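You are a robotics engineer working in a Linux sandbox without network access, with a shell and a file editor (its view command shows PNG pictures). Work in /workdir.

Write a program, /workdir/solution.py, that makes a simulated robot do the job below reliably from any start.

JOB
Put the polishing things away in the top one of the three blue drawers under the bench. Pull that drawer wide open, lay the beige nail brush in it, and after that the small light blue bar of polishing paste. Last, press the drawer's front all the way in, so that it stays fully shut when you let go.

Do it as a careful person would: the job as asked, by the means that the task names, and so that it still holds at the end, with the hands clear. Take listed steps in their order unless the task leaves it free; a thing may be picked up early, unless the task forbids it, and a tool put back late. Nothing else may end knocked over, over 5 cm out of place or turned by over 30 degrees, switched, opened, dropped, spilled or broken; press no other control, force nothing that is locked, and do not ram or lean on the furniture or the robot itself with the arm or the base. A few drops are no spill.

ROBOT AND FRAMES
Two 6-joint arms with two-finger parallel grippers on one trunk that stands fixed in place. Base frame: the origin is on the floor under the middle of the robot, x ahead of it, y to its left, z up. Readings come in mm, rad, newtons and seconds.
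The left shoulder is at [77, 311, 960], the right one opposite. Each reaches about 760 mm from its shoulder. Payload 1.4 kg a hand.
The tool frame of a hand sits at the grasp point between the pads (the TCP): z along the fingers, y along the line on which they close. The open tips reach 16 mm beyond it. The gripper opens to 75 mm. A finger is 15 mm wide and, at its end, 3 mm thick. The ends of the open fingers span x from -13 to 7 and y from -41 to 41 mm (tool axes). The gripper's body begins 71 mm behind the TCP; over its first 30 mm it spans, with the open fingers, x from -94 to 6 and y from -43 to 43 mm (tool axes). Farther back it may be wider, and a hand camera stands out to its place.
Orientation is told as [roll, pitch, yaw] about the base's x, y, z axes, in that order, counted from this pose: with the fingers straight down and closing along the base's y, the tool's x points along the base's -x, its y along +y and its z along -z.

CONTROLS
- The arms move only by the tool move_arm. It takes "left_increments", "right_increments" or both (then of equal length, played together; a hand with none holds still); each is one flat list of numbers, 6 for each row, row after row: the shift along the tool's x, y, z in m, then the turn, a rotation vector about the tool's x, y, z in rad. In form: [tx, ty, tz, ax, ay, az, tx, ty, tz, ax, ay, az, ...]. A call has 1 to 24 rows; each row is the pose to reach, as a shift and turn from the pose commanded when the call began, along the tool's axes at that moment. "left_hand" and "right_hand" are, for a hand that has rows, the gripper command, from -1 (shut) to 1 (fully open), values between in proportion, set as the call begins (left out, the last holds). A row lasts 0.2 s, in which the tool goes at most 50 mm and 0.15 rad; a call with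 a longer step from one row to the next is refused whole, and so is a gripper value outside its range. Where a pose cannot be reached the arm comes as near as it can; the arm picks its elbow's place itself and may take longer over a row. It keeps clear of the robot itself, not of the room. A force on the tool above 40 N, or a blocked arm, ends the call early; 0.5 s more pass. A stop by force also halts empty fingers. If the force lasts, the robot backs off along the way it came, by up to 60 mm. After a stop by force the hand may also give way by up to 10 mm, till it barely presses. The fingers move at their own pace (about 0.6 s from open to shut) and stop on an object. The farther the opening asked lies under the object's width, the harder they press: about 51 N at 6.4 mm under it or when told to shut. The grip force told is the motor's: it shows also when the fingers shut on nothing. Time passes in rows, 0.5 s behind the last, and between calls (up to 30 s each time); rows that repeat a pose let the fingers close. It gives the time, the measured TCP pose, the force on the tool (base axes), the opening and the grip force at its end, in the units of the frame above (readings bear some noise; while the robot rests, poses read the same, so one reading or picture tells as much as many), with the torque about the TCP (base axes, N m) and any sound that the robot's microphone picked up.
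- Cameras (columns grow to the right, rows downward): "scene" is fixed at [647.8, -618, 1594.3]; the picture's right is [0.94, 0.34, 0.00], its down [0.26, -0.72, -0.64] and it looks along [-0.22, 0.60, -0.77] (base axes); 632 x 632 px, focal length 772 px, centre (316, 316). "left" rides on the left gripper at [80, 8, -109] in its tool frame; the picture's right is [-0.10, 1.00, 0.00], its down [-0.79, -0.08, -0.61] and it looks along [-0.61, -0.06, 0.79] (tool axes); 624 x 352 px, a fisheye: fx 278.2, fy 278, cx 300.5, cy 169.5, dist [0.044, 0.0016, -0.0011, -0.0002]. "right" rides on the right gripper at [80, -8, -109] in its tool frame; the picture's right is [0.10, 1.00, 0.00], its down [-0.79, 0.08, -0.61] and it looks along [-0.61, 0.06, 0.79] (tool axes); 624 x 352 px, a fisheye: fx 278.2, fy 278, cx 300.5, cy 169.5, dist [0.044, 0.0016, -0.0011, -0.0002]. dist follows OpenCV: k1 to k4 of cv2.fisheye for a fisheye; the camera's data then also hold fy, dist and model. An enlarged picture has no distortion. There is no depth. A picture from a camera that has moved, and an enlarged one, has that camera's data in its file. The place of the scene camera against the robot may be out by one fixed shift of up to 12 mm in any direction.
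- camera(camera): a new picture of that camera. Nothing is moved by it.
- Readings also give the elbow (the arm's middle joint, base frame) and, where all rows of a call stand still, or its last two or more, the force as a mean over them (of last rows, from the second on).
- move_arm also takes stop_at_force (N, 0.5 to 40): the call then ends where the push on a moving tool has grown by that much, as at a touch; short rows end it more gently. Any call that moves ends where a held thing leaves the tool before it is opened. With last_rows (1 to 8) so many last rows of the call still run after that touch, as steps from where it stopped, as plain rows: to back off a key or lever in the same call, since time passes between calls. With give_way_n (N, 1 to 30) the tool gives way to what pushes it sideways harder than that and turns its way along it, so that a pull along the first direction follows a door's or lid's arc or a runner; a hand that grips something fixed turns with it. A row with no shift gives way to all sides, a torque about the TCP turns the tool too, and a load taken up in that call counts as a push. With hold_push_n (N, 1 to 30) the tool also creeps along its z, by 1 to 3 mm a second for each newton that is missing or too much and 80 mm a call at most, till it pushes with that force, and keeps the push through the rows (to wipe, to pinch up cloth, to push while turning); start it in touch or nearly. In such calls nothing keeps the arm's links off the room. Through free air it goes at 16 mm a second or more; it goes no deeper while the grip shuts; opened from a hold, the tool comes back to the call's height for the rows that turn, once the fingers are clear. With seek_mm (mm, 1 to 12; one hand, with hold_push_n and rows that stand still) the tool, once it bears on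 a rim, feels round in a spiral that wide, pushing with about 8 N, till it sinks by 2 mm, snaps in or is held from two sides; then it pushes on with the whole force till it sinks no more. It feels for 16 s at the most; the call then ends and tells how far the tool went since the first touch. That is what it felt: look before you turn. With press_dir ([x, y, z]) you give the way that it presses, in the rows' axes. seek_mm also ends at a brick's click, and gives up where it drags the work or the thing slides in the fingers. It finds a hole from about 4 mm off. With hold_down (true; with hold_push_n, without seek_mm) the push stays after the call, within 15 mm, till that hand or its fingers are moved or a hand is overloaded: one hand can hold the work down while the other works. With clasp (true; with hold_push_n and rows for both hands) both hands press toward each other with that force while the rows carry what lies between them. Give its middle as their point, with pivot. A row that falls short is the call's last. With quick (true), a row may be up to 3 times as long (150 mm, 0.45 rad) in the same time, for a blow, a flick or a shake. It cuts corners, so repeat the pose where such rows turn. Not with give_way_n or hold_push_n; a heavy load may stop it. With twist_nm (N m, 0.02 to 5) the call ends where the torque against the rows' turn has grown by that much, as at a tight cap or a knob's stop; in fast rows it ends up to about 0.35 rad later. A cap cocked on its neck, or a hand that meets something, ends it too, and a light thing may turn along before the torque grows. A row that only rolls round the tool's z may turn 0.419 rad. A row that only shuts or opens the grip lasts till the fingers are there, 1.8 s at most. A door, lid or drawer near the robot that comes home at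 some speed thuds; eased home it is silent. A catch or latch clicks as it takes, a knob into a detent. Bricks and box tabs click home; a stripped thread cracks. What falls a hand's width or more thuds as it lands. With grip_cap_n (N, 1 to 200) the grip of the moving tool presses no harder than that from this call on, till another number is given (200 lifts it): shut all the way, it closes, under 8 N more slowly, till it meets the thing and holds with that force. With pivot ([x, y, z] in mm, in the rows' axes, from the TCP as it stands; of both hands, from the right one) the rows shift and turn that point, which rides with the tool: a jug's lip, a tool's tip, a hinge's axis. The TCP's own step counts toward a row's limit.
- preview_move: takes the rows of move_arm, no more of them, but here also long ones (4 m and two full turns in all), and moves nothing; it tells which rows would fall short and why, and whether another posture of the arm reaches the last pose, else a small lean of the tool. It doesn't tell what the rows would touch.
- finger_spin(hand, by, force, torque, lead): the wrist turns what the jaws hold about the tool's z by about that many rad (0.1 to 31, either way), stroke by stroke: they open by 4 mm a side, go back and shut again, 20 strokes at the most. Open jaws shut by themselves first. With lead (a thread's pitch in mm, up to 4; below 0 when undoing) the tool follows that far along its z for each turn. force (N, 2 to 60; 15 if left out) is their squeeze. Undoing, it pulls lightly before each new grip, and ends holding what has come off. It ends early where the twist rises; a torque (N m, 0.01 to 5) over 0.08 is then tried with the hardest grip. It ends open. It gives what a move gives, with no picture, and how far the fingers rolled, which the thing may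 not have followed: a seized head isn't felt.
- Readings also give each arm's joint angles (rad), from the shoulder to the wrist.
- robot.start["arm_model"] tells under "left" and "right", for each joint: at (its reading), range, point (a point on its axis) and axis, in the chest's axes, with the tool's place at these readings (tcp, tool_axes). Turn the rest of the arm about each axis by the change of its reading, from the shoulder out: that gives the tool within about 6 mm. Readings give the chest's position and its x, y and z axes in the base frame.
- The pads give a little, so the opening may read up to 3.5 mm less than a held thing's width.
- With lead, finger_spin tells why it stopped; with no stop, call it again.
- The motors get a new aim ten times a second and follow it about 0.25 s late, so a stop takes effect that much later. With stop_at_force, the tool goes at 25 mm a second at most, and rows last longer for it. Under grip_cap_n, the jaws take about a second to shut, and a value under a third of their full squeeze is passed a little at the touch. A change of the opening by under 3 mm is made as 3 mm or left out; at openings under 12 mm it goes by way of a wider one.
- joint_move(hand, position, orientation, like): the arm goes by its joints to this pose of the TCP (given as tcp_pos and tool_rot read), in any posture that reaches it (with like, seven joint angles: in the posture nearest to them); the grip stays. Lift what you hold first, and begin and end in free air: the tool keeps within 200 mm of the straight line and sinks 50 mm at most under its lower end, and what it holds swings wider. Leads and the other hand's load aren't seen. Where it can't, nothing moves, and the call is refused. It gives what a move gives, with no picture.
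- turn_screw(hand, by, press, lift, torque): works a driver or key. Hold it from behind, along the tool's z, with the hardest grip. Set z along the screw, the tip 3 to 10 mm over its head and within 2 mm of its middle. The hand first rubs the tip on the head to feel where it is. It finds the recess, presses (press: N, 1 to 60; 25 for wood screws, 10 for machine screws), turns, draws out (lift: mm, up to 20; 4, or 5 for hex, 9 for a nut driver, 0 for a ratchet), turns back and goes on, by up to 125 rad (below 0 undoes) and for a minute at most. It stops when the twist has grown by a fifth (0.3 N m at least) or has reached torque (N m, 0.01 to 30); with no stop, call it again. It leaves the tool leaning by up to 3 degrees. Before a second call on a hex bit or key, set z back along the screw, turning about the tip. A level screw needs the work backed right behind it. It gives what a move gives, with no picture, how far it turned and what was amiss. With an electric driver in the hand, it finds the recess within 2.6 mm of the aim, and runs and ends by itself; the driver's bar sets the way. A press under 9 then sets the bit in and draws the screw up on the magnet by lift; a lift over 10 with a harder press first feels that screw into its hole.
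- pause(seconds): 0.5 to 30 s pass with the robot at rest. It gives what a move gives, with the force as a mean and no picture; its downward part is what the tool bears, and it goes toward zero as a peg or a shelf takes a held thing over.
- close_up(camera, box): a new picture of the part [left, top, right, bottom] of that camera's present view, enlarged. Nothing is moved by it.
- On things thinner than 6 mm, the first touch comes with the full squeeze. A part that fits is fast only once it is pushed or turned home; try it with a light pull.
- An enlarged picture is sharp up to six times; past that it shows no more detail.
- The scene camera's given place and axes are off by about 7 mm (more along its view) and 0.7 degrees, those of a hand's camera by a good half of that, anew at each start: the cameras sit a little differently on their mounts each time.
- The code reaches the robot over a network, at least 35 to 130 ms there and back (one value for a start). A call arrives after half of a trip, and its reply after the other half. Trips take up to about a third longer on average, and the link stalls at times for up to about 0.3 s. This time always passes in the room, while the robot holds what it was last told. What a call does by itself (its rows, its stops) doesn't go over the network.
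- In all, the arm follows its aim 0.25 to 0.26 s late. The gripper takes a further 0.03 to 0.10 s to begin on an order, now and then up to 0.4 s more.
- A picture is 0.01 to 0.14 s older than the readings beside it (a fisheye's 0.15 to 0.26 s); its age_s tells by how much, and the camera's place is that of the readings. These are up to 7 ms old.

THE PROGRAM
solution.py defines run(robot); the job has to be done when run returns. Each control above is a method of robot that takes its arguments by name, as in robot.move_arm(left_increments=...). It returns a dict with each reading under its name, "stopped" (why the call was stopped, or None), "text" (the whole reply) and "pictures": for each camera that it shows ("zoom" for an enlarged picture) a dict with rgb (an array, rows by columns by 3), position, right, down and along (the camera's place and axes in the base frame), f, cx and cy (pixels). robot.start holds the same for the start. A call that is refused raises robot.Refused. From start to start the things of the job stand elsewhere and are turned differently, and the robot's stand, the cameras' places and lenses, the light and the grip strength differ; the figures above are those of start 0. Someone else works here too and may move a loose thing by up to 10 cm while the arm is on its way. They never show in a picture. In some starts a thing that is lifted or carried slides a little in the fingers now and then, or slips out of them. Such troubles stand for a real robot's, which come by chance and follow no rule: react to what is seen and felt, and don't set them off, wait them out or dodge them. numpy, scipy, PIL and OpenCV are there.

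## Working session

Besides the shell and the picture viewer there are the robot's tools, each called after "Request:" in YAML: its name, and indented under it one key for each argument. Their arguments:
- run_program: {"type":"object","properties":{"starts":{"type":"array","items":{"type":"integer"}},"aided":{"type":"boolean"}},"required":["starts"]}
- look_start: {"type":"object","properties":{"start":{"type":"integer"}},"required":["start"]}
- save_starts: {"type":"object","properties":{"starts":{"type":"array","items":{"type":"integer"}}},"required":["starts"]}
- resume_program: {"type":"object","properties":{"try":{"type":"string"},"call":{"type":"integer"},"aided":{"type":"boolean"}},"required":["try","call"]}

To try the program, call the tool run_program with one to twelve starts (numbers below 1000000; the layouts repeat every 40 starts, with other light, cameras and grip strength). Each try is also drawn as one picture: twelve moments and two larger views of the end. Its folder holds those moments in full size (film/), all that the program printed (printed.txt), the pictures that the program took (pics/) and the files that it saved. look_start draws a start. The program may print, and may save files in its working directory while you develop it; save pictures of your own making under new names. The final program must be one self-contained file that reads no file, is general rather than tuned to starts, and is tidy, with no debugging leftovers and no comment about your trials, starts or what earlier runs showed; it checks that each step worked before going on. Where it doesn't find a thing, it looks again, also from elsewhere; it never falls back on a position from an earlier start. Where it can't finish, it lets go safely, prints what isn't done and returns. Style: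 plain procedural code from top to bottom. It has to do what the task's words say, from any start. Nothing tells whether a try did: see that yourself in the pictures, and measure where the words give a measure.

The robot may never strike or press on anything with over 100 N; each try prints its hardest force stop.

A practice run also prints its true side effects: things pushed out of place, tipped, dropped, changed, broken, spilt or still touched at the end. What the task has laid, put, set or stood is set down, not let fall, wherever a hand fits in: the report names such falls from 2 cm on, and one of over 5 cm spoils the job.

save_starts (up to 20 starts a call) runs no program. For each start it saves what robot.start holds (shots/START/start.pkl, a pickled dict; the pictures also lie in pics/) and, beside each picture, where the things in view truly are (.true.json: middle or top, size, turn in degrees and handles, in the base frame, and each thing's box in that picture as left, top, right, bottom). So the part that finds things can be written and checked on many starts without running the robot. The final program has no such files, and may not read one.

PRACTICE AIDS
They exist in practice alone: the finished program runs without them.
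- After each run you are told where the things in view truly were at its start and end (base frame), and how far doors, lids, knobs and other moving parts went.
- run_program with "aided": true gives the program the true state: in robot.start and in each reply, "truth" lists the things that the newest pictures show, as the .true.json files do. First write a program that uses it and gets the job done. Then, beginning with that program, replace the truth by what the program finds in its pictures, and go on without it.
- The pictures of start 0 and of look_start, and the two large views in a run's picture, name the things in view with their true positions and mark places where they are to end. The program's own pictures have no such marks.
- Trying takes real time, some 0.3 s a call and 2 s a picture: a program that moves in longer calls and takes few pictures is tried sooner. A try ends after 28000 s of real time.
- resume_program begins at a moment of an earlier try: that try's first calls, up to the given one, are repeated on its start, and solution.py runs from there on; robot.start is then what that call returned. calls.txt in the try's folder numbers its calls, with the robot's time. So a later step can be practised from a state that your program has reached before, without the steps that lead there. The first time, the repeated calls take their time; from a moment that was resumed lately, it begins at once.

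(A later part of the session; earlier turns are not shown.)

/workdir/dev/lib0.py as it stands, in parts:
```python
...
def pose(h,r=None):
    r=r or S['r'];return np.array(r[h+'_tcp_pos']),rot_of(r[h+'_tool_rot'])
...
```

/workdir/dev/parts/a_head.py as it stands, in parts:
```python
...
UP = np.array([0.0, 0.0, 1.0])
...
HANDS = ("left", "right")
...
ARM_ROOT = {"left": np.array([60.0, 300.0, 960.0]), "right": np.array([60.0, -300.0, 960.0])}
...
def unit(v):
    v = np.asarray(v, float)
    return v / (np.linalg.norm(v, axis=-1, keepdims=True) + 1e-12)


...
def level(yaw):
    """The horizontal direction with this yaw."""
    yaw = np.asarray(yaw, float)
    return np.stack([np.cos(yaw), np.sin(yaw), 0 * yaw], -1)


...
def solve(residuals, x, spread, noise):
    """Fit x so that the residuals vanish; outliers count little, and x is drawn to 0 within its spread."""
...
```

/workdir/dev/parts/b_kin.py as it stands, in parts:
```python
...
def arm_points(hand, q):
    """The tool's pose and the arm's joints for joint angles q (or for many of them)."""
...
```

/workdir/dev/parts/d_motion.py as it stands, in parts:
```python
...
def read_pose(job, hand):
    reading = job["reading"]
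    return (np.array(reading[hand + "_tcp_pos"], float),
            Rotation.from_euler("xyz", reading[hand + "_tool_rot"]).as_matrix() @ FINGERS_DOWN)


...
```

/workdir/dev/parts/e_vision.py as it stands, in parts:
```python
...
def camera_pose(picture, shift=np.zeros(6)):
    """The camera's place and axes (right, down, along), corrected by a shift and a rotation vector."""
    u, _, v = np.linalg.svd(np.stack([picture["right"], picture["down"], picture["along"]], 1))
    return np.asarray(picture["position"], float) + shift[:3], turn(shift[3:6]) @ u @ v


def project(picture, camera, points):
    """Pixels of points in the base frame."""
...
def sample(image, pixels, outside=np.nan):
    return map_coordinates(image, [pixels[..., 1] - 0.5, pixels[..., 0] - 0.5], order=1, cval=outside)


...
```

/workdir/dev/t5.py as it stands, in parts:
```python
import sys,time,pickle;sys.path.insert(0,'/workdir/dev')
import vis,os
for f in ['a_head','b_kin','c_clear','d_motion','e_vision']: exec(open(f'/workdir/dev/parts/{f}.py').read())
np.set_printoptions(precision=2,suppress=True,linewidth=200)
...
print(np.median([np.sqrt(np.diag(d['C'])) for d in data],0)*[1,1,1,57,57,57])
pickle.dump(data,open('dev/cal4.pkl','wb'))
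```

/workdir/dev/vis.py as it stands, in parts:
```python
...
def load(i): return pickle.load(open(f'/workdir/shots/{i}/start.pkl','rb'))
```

```bash
cd /workdir; cat > dev/t6.py <<'EOF'
import sys,time,pickle;sys.path.insert(0,'/workdir/dev')
from scipy.optimize import minimize
from scipy.linalg import block_diag
for f in ['a_head','b_kin']: exec(open(f'/workdir/dev/parts/{f}.py').read())
np.set_printoptions(precision=2,suppress=True,linewidth=200)
data=pickle.load(open('dev/cal4.pkl','rb'))
D=np.pi/180
def axes_of(h,q):
    pose,(sh,el,fo,pi,wr,mo)=arm_points(h,q)
    out=level(q[0]);lat=np.cross(UP,out);tot=q[1]+q[2]+q[3]
    inward=out*np.cos(tot)-UP*np.sin(tot)
    return pose,[ARM_ROOT[h],sh,el,pi,wr,wr],[UP,lat,lat,lat,inward,pose[1][:,2]],(sh,el,fo,pi,wr,mo)
def rot(c,p,a): return np.r_[np.cross(a,c-p),a]*D
def tr(a): return np.r_[a,0,0,0]
for d in data:
    h=d['h'];q=d['qq'];pose,pts,axs,L=axes_of(h,q);c=d['cam'][0];F={}
    J=np.stack([rot(c,p,a) for p,a in zip(pts,axs)],1);d['J']=J
    F['off_arm']=J[:,:3];F['off_wrist']=J[:,3:]
    F['base_t']=np.stack([tr(a) for a in np.eye(3)],1);F['base_r']=np.stack([rot(c,ARM_ROOT[h],a) for a in np.eye(3)],1)
    F['tool_t']=np.stack([tr(a) for a in pose[1].T],1);F['tool_r']=np.stack([rot(c,pose[0],a) for a in pose[1].T],1)
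    F['cam_r']=np.stack([rot(c,c,a) for a in pose[1].T],1)
    F['tcp_r_base']=np.stack([rot(c,pose[0],a) for a in np.eye(3)],1)
    F['link']=np.stack([tr(unit(L[1]-L[0])),tr(unit(L[3]-L[1])),tr(unit(L[4]-L[3]))],1)
    F['flex']=J[:,1:]*(d['tau']/[1,10,4,.8,.3,.06])[1:]
    F['slop']=J[:,1:]*np.tanh(d['tau']/[1,1,.5,.1,.03,.01])[1:]
    F['gain_arm']=(J*(q-[0,.8,1.3,0,0,0]))[:,:3];F['gain_wrist']=(J*q)[:,3:]
    F['harm']=np.hstack([J*np.sin(2*q),J*np.cos(2*q)])
    F['tilt']=np.stack([rot(c,p,np.cross(a,v)) for p,a,v in zip(pts[1:],axs[1:],[UP,UP,UP,axs[3],axs[4]])]+[rot(c,p,unit(np.cross(a,np.cross(a,v)))) for p,a,v in zip(pts[1:],axs[1:],[UP,UP,UP,axs[3],axs[4]])],1)
    d['F']=F
names=list(data[0]['F'])
y=np.concatenate([d['sh'] for d in data]);N=len(y)
C0=block_diag(*[d['C'] for d in data])
g=np.repeat([hash((d['st'],d['h']))%100003 for d in data],6);gs=np.repeat([d['st'] for d in data],6);gh=np.repeat([d['h']=='left' for d in data],6)
K={}
for n in names:
    A=np.vstack([d['F'][n] for d in data]);G=A@A.T
    K[n+'/arm']=G*(g[:,None]==g);K[n+'/hand']=G*(gh[:,None]==gh)
    if n in('base_t','base_r','flex','slop'): K[n+'/all']=G
    if n in('base_t','base_r'): K[n+'/start']=G*(gs[:,None]==gs)
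for j in range(6): K['noise%d'%j]=block_diag(*[np.outer(d['J'][:,j],d['J'][:,j]) for d in data])
K['noise_t']=block_diag(*[np.diag([1,1,1,0,0,0.]) for d in data]);K['noise_r']=block_diag(*[np.diag([0,0,0,1,1,1.])*D*D for d in data])
S=np.tile([1,1,1,200,200,200.],len(data));y=y*S;C0=C0*np.outer(S,S)
keys=list(K);KK=np.stack([(K[k]*np.outer(S,S)).astype(np.float32) for k in keys]);del K
def f(x):
    C=C0+np.tensordot(np.exp(2*x).astype(np.float32),KK,1);Ci=np.linalg.inv(C);a=Ci@y
    M=(Ci-np.outer(a,a)).astype(np.float32)
    return .5*y@a+.5*np.linalg.slogdet(C)[1], np.exp(2*x)*np.tensordot(KK,M,2)
r=minimize(f,np.full(len(keys),-.7),jac=True,method='L-BFGS-B',bounds=[(-5,3)]*len(keys),options=dict(maxiter=120))
print(r.fun)
for k,v in zip(keys,np.exp(r.x)):
    if v>.05: print(k,round(v,2))
C=C0+np.tensordot(np.exp(2*r.x),KK,1);a=np.linalg.solve(C,y)*S
for n in names:
    A=np.vstack([d['F'][n] for d in data])
    for suf,ms in(('/hand',[gh,~gh]),('/all',[gh|True])):
        if n+suf in keys and np.exp(r.x[keys.index(n+suf)])>.1: print(n+suf,[np.exp(2*r.x[keys.index(n+suf)])*A[m].T@a[m] for m in ms])
EOF
time python3 dev/t6.py
```

```text
1049.6897599140102
off_arm/hand 0.27
off_wrist/arm 1.7
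off_wrist/hand 0.9
base_t/arm 0.64
base_t/hand 2.61
base_t/all 0.12
base_t/start 3.75
base_r/hand 0.09
base_r/all 0.7
tool_t/arm 3.91
tool_t/hand 0.1
tool_r/hand 0.23
cam_r/arm 0.23
tcp_r_base/arm 0.25
link/arm 0.07
flex/all 0.49
slop/all 0.1
gain_wrist/hand 0.26
harm/hand 0.18
tilt/arm 0.15
tilt/hand 0.29
noise0 0.09
noise1 0.05
noise3 0.1
noise5 0.26
noise_t 0.65
noise_r 0.14
off_arm/hand [array([-0.08,  0.37,  0.15]), array([0.04, 0.03, 0.02])]
off_wrist/hand [array([ 0.48, -0.28,  1.53]), array([ 0.19,  0.08, -0.33])]
base_t/hand [array([ 2.91, -2.81,  0.25]), array([-2.64,  1.49, -1.67])]
base_t/all [array([ 0., -0., -0.])]
base_r/all [array([-0.08, -1.13, -0.29])]
tool_t/hand [array([-0.  ,  0.01, -0.  ]), array([-0.,  0.,  0.])]
tool_r/hand [array([-0.11,  0.39,  0.06]), array([-0.05,  0.11, -0.04])]
flex/all [array([ 0.54, -0.24,  0.82,  0.22,  0.12])]
slop/all [array([ 0.06,  0.  ,  0.08,  0.12, -0.03])]
gain_wrist/hand [array([ 0.12,  0.19, -0.3 ]), array([ 0.25,  0.25, -0.15])]
harm/hand [array([ 0.07, -0.11,  0.06, -0.07,  0.2 , -0.04, -0.5 ,  0.1 , -0.14,  0.14, -0.12, -0.1 ]), array([-0.09, -0.01,  0.  ,  0.06, -0.04,  0.14,  0.26, -0.11,  0.17,  0.08,  0.1 ,  0.19])]
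tilt/hand [array([ 0.47, -0.29, -0.03,  0.11, -0.33,  0.05, -0.15, -0.54, -0.07,  0.03]), array([ 0.01,  0.13, -0.  , -0.08, -0.19, -0.04, -0.02, -0.08,  0.06, -0.01])]
real	0m7.680s
user	0m14.173s
sys	0m0.544s
```

```bash
cd /workdir; cat > dev/t7.py <<'EOF'
import sys,time,pickle;sys.path.insert(0,'/workdir/dev')
for f in ['a_head','b_kin','c_clear','d_motion','e_vision']: exec(open(f'/workdir/dev/parts/{f}.py').read())
ims=[]
for st in [2,17,9]:
    log,notes=pickle.load(open(f'runs/005_start{st}/log.pkl','rb'))
    row=[]
    for h in HANDS:
        P=[e['pictures'][h] for e in log if e['call']=='camera' and h in e['pictures']]
        m=np.mean([np.log(p['rgb']+4.) for p in P],0);m=np.clip((m-2)*110,0,255).astype(np.uint8)
        m=cv2.resize(m[120:330,110:510],None,fx=2,fy=2,interpolation=cv2.INTER_CUBIC)
        pic=log[0]['pictures'][h];pose=read_pose({'reading':log[0]},h)
        print(st,h,pic['f'],pic['cx'],pic['cy'],(pic['position']-pose[0])@pose[1])
        for s in(-1,1):
            for p in [(7,37.5,16),(-13,37.5,16),(7,41,16),(7,37.5,-45),(7,64,-45),(-94,37.5,-45)]:
                u=project(pic,camera_pose(pic),pose[0]+pose[1]@(np.array(p)*[1,s,1]))
                cv2.circle(m,tuple(int(v) for v in (u-[110,120])*2),2,(255,0,0),-1)
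        row.append(m)
    ims.append(np.hstack(row))
cv2.imwrite('pics/m1.png',np.vstack(ims)[...,::-1])
EOF
python3 dev/t7.py
```

```text
2 left 278.2 300.5 169.5 [  80.5481514     8.78761069 -110.0239665 ]
2 right 278.2 300.5 169.5 [  79.23576844   -7.83830802 -108.84146235]
17 left 278.2 300.5 169.5 [  80.85467278    8.27222285 -109.83484064]
17 right 278.2 300.5 169.5 [  78.9988833    -6.94367472 -108.94118513]
9 left 278.2 300.5 169.5 [  79.03041261    7.92013594 -109.93177579]
9 right 278.2 300.5 169.5 [  80.50267729   -8.86024385 -108.74536785]
```

View /workdir/pics/m1.png

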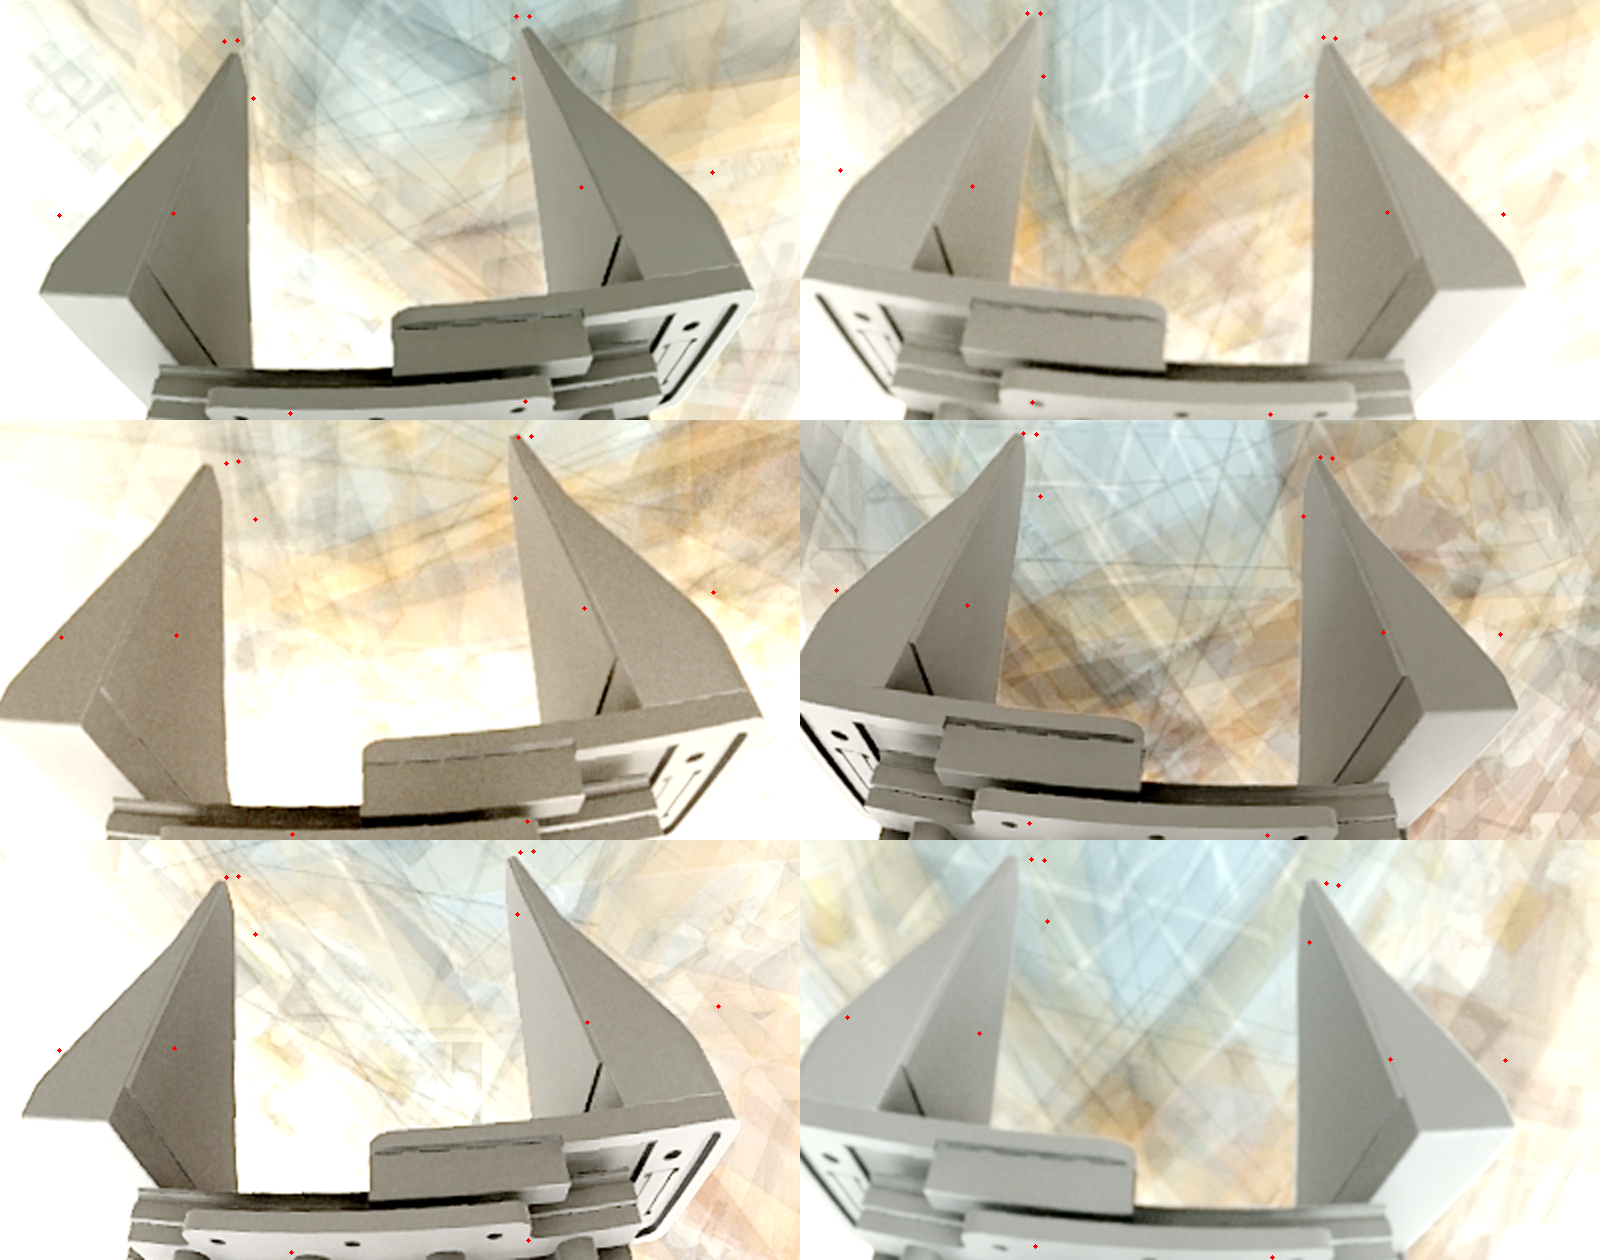

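```bash
cd /workdir; cat >> dev/t6.py <<'EOF'
post={}
for st in [2,3,15,17,9,42]:
    for h in HANDS:
        m=np.repeat([d['st']==st and d['h']==h for d in data],6);o={}
        for n in['tool_t','cam_r','off_wrist','base_t']:
            A=np.vstack([d['F'][n] for d in data]);o[n]=np.exp(2*r.x[keys.index(n+'/arm')])*A[m].T@a[m]
        m=gs==st;o['bs']=np.exp(2*r.x[keys.index('base_t/start')])*A[m].T@a[m]
        post[st,h]=o;print(st,h,o)
pickle.dump(post,open('dev/post.pkl','wb'))
EOF
python3 dev/t6.py | tail -12
cat > dev/t7.py <<'EOF'
import sys,time,pickle;sys.path.insert(0,'/workdir/dev')
for f in ['a_head','b_kin','c_clear','d_motion','e_vision']: exec(open(f'/workdir/dev/parts/{f}.py').read())
post=pickle.load(open('dev/post.pkl','rb'));A=[];B=[]
for st in [2,3,15,17,9,42]:
    log,notes=pickle.load(open(f'runs/005_start{st}/log.pkl','rb'))
    for h in HANDS:
        ks=[k for k,e in enumerate(log) if e['call']=='camera' and h in e['pictures']]
        P=[log[k]['pictures'][h] for k in ks]
        m=np.mean([np.log(p['rgb']+4.).mean(2) for p in P],0)
        pic=P[0];pose=read_pose({'reading':log[ks[0]-1]},h)
        cam=camera_pose(pic,np.r_[pose[1]@post[st,h]['tool_t'],np.radians(pose[1]@post[st,h]['cam_r'])])
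        print(st,h,(pic['position']-pose[0])@pose[1])
        zz,yy=np.mgrid[30:-80:-.25,-80:80:.25]
        A.append(sample(m,project(pic,cam,pose[0]+np.stack([0*zz+7,yy,zz],-1)@pose[1].T),3))
        zz,xx=np.mgrid[30:-80:-.25,-100:20:.25]
        B.append([sample(m,project(pic,cam,pose[0]+np.stack([xx,0*zz+s*37.5,zz],-1)@pose[1].T),3) for s in(-1,1)])
def g(L):
    o=np.mean([np.hypot(*np.gradient(cv2.GaussianBlur(a,(0,0),1))) for a in L],0);o=np.clip(o/np.percentile(o,99.5)*255,0,255).astype(np.uint8)
    o=cv2.cvtColor(o,cv2.COLOR_GRAY2BGR);o[::40,:,2]=120;o[:,::40,2]=120;return o
cv2.imwrite('pics/m1.png',np.vstack([np.hstack([g(A[k::2]),g([b[0] for b in B[k::2]]),g([b[1] for b in B[k::2]])]) for k in(0,1)]))
EOF
python3 dev/t7.py
```

```text
2 left {'tool_t': array([-1.57,  1.55,  2.21]), 'cam_r': array([0.19, 0.35, 0.05]), 'off_wrist': array([-0.44,  0.3 ,  3.42]), 'base_t': array([ 0.31, -0.02,  0.16]), 'bs': array([-3.81, -1.03, -0.7 ])}
2 right {'tool_t': array([-0.21,  0.26, -1.01]), 'cam_r': array([ 0.04, -0.16,  0.02]), 'off_wrist': array([-1.05,  0.04,  1.04]), 'base_t': array([-0.42, -0.01, -0.18]), 'bs': array([-3.81, -1.03, -0.7 ])}
3 left {'tool_t': array([ 3.04,  2.1 , -6.65]), 'cam_r': array([-0.23,  0.32,  0.02]), 'off_wrist': array([-1.83,  0.32,  1.86]), 'base_t': array([-0.16, -0.11,  0.28]), 'bs': array([-3.69, -1.16,  1.44])}
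3 right {'tool_t': array([-6.05, -2.03,  1.47]), 'cam_r': array([-0.32,  0.01, -0.  ]), 'off_wrist': array([-0.51, -0.24, -1.04]), 'base_t': array([ 0.06,  0.08, -0.24]), 'bs': array([-3.69, -1.16,  1.44])}
15 left {'tool_t': array([ 2.03, -1.4 , -3.07]), 'cam_r': array([-0.  ,  0.04,  0.04]), 'off_wrist': array([0.33, 0.1 , 1.17]), 'base_t': array([0.24, 0.13, 0.05]), 'bs': array([-4.24, -0.27,  0.52])}
15 right {'tool_t': array([ 7.3 ,  0.1 , -5.58]), 'cam_r': array([ 0.28,  0.06, -0.03]), 'off_wrist': array([-1.46, -1.76, -1.03]), 'base_t': array([-0.36, -0.14, -0.03]), 'bs': array([-4.24, -0.27,  0.52])}
17 left {'tool_t': array([-8.  ,  4.87,  6.04]), 'cam_r': array([-0.09,  0.1 , -0.06]), 'off_wrist': array([ 1.  , -1.29, -0.81]), 'base_t': array([ 0.09, -0.2 , -0.07]), 'bs': array([ 6.65, -0.58, -1.87])}
17 right {'tool_t': array([-2.81,  3.2 ,  6.01]), 'cam_r': array([ 0.03, -0.25, -0.06]), 'off_wrist': array([ 2.76,  0.65, -1.84]), 'base_t': array([0.1 , 0.18, 0.01]), 'bs': array([ 6.65, -0.58, -1.87])}
9 left {'tool_t': array([-2.52,  3.8 ,  0.7 ]), 'cam_r': array([-0.12, -0.16, -0.1 ]), 'off_wrist': array([ 2.69, -0.8 , -3.62]), 'base_t': array([-0.09, -0.16, -0.09]), 'bs': array([ 9.11,  2.89, -1.75])}
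9 right {'tool_t': array([-2.69,  4.55,  1.94]), 'cam_r': array([-0.18,  0.13, -0.03]), 'off_wrist': array([2.36, 1.47, 0.14]), 'base_t': array([0.35, 0.24, 0.04]), 'bs': array([ 9.11,  2.89, -1.75])}
42 left {'tool_t': array([ 3.21,  4.53, -5.88]), 'cam_r': array([ 0.03, -0.32,  0.03]), 'off_wrist': array([-0.04,  0.36,  3.48]), 'base_t': array([-0.21,  0.2 , -0.32]), 'bs': array([-3.46, -2.58, -0.6 ])}
42 right {'tool_t': array([-1.38,  0.78,  0.71]), 'cam_r': array([0.05, 0.29, 0.02]), 'off_wrist': array([-1.4 ,  0.14,  1.53]), 'base_t': array([ 0.11, -0.27,  0.3 ]), 'bs': array([-3.46, -2.58, -0.6 ])}
2 left [  79.86040609    8.58389224 -110.41060789]
2 right [  80.51814031   -8.37783007 -107.77026976]
3 left [  77.73393719    8.86959514 -108.05315956]
3 right [  79.70163438   -8.98877367 -108.03213144]
15 left [  79.35525772    9.239349   -109.68923148]
15 right [  81.357833     -7.57075643 -108.50680465]
17 left [  80.84008773    8.57754001 -110.26226019]
17 right [  79.14350588   -8.26993904 -108.44396519]
9 left [  78.87701322    6.86310083 -109.06724821]
9 right [  80.0147219    -8.95096925 -109.98229143]
42 left [  80.09706895    6.76762539 -109.87319415]
42 right [  80.33234363   -6.6331192  -110.04492854]
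```

View /workdir/pics/m1.png

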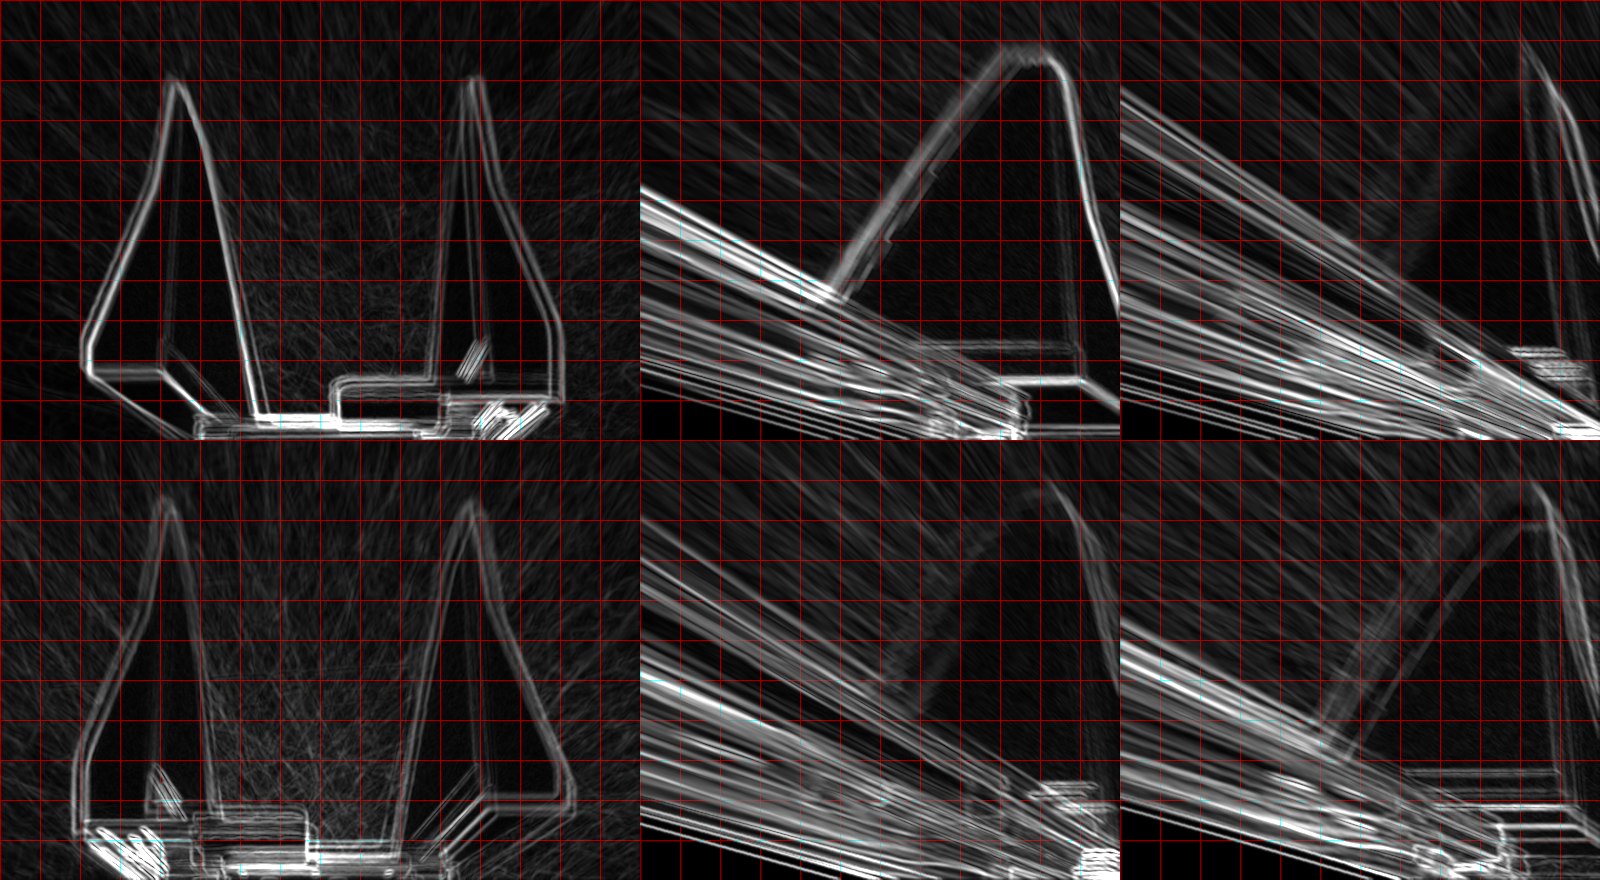

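```bash
cd /workdir
cat > dev/t8.py <<'EOF'
src=open('/workdir/dev/t6.py').read()
exec(src[:src.index("names=list")])
for d in data:
    h=d['h'];q=d['qq'];pose,pts,axs,L=axes_of(h,q);J=d['J'];F=d['F']
    com=pose[0]+pose[1]@[-35,0,-110]
    lev=np.array([np.cross(com-p,-UP)@a for p,a in zip(pts,axs)]);d['lev']=lev
    for j in range(6): F['o%d'%j]=J[:,j:j+1];F['l%d'%j]=J[:,j:j+1]*lev[j]/[1,500,300,100,50,10][j]
    lat=axs[1];F['bend']=rot(d['cam'][0],ARM_ROOT[h],lat)[:,None]*lev[1]/500
    F['twist']=rot(d['cam'][0],L[3],unit(L[3]-L[1]))[:,None]*(np.cross(com-L[3],-UP)@unit(L[3]-L[1]))/100
y=np.concatenate([d['sh'] for d in data]);S=np.tile([1,1,1,200,200,200.],len(data));y=y*S
C0=block_diag(*[d['C'] for d in data])*np.outer(S,S)
G={'arm':np.repeat([hash((d['st'],d['h']))%100003 for d in data],6),'start':np.repeat([d['st'] for d in data],6),'hand':np.repeat([d['h']=='left' for d in data],6),'all':np.zeros(len(y)),'pic':np.repeat(np.arange(len(data)),6)}
def go(keys):
    As=[np.vstack([d['F'][k.split('/')[0]] for d in data])*S[:,None] for k in keys];gs=[G[k.split('/')[1]] for k in keys]
    KK=np.stack([(A@A.T*(g[:,None]==g)).astype(np.float32) for A,g in zip(As,gs)])
    def f(x):
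        C=C0+np.tensordot(np.exp(2*x).astype(np.float32),KK,1);Ci=np.linalg.inv(C);a=Ci@y
        return .5*y@a+.5*np.linalg.slogdet(C)[1], np.exp(2*x)*np.tensordot(KK,(Ci-np.outer(a,a)).astype(np.float32),2)
    r=minimize(f,np.full(len(keys),-.3),jac=True,method='L-BFGS-B',bounds=[(-4,3)]*len(keys),options=dict(maxiter=60))
    a=np.linalg.solve(C0+np.tensordot(np.exp(2*r.x),KK,1),y)
    print(round(r.fun,1),'; '.join('%s %s'%(k,np.exp(2*x)*A.T@a if k.endswith('all') else [np.exp(2*x)*A[g==v].T@a[g==v] for v in(1,0)] if k.endswith('hand') else round(np.exp(x),2)) for k,x,A,g in zip(keys,r.x,As,gs)))
base=['o%d/arm'%j for j in range(6)]+['tool_t/arm','cam_r/arm','base_t/arm','tool_t/pic','cam_r/pic']
go(base)
go(base+['l%d/all'%j for j in range(1,6)]+['o%d/all'%j for j in range(1,4)])
go(base+['l%d/all'%j for j in range(1,6)]+['o%d/all'%j for j in range(1,4)]+['twist/all','base_r/all','base_r/arm'])
go(base+['l%d/all'%j for j in range(1,6)]+['o%d/hand'%j for j in range(6)]+['twist/all','base_r/hand','base_t/hand','base_t/start'])
EOF
python3 dev/t8.py
```

```text
1212.5 o0/arm 0.17; o1/arm 0.11; o2/arm 0.02; o3/arm 1.84; o4/arm 1.03; o5/arm 3.08; tool_t/arm 3.86; cam_r/arm 0.27; base_t/arm 4.26; tool_t/pic 1.67; cam_r/pic 0.34
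1180.7 o0/arm 0.23; o1/arm 0.1; o2/arm 0.02; o3/arm 1.73; o4/arm 1.08; o5/arm 3.06; tool_t/arm 3.77; cam_r/arm 0.28; base_t/arm 4.56; tool_t/pic 1.57; cam_r/pic 0.3; l1/all [0.16]; l2/all [-0.]; l3/all [0.45]; l4/all [-0.]; l5/all [0.41]; o1/all [-0.]; o2/all [-0.]; o3/all [0.01]
1113.7 o0/arm 0.21; o1/arm 0.06; o2/arm 0.02; o3/arm 1.7; o4/arm 0.88; o5/arm 2.76; tool_t/arm 3.8; cam_r/arm 0.31; base_t/arm 4.52; tool_t/pic 1.13; cam_r/pic 0.27; l1/all [0.4]; l2/all [-0.]; l3/all [0.61]; l4/all [0.64]; l5/all [0.43]; o1/all [0.81]; o2/all [-0.16]; o3/all [0.02]; twist/all [-0.]; base_r/all [ 0.01 -1.38 -0.07]; base_r/arm 0.02
1105.3 o0/arm 0.18; o1/arm 0.02; o2/arm 0.02; o3/arm 1.65; o4/arm 0.86; o5/arm 2.17; tool_t/arm 3.93; cam_r/arm 0.32; base_t/arm 1.06; tool_t/pic 1.12; cam_r/pic 0.27; l1/all [0.4]; l2/all [-0.]; l3/all [0.63]; l4/all [0.76]; l5/all [0.43]; o0/hand [array([0.]), array([-0.])]; o1/hand [array([1.06]), array([0.93])]; o2/hand [array([0.01]), array([-0.25])]; o3/hand [array([0.01]), array([0.])]; o4/hand [array([-0.28]), array([-0.02])]; o5/hand [array([2.25]), array([-0.48])]; twist/all [-0.]; base_r/hand [array([-0.23, -1.38,  0.01]), array([ 0.1 , -1.61, -0.09])]; base_t/hand [array([ 1.2 , -5.67,  1.12]), array([-2.08,  2.12, -1.01])]; base_t/start 3.57
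```

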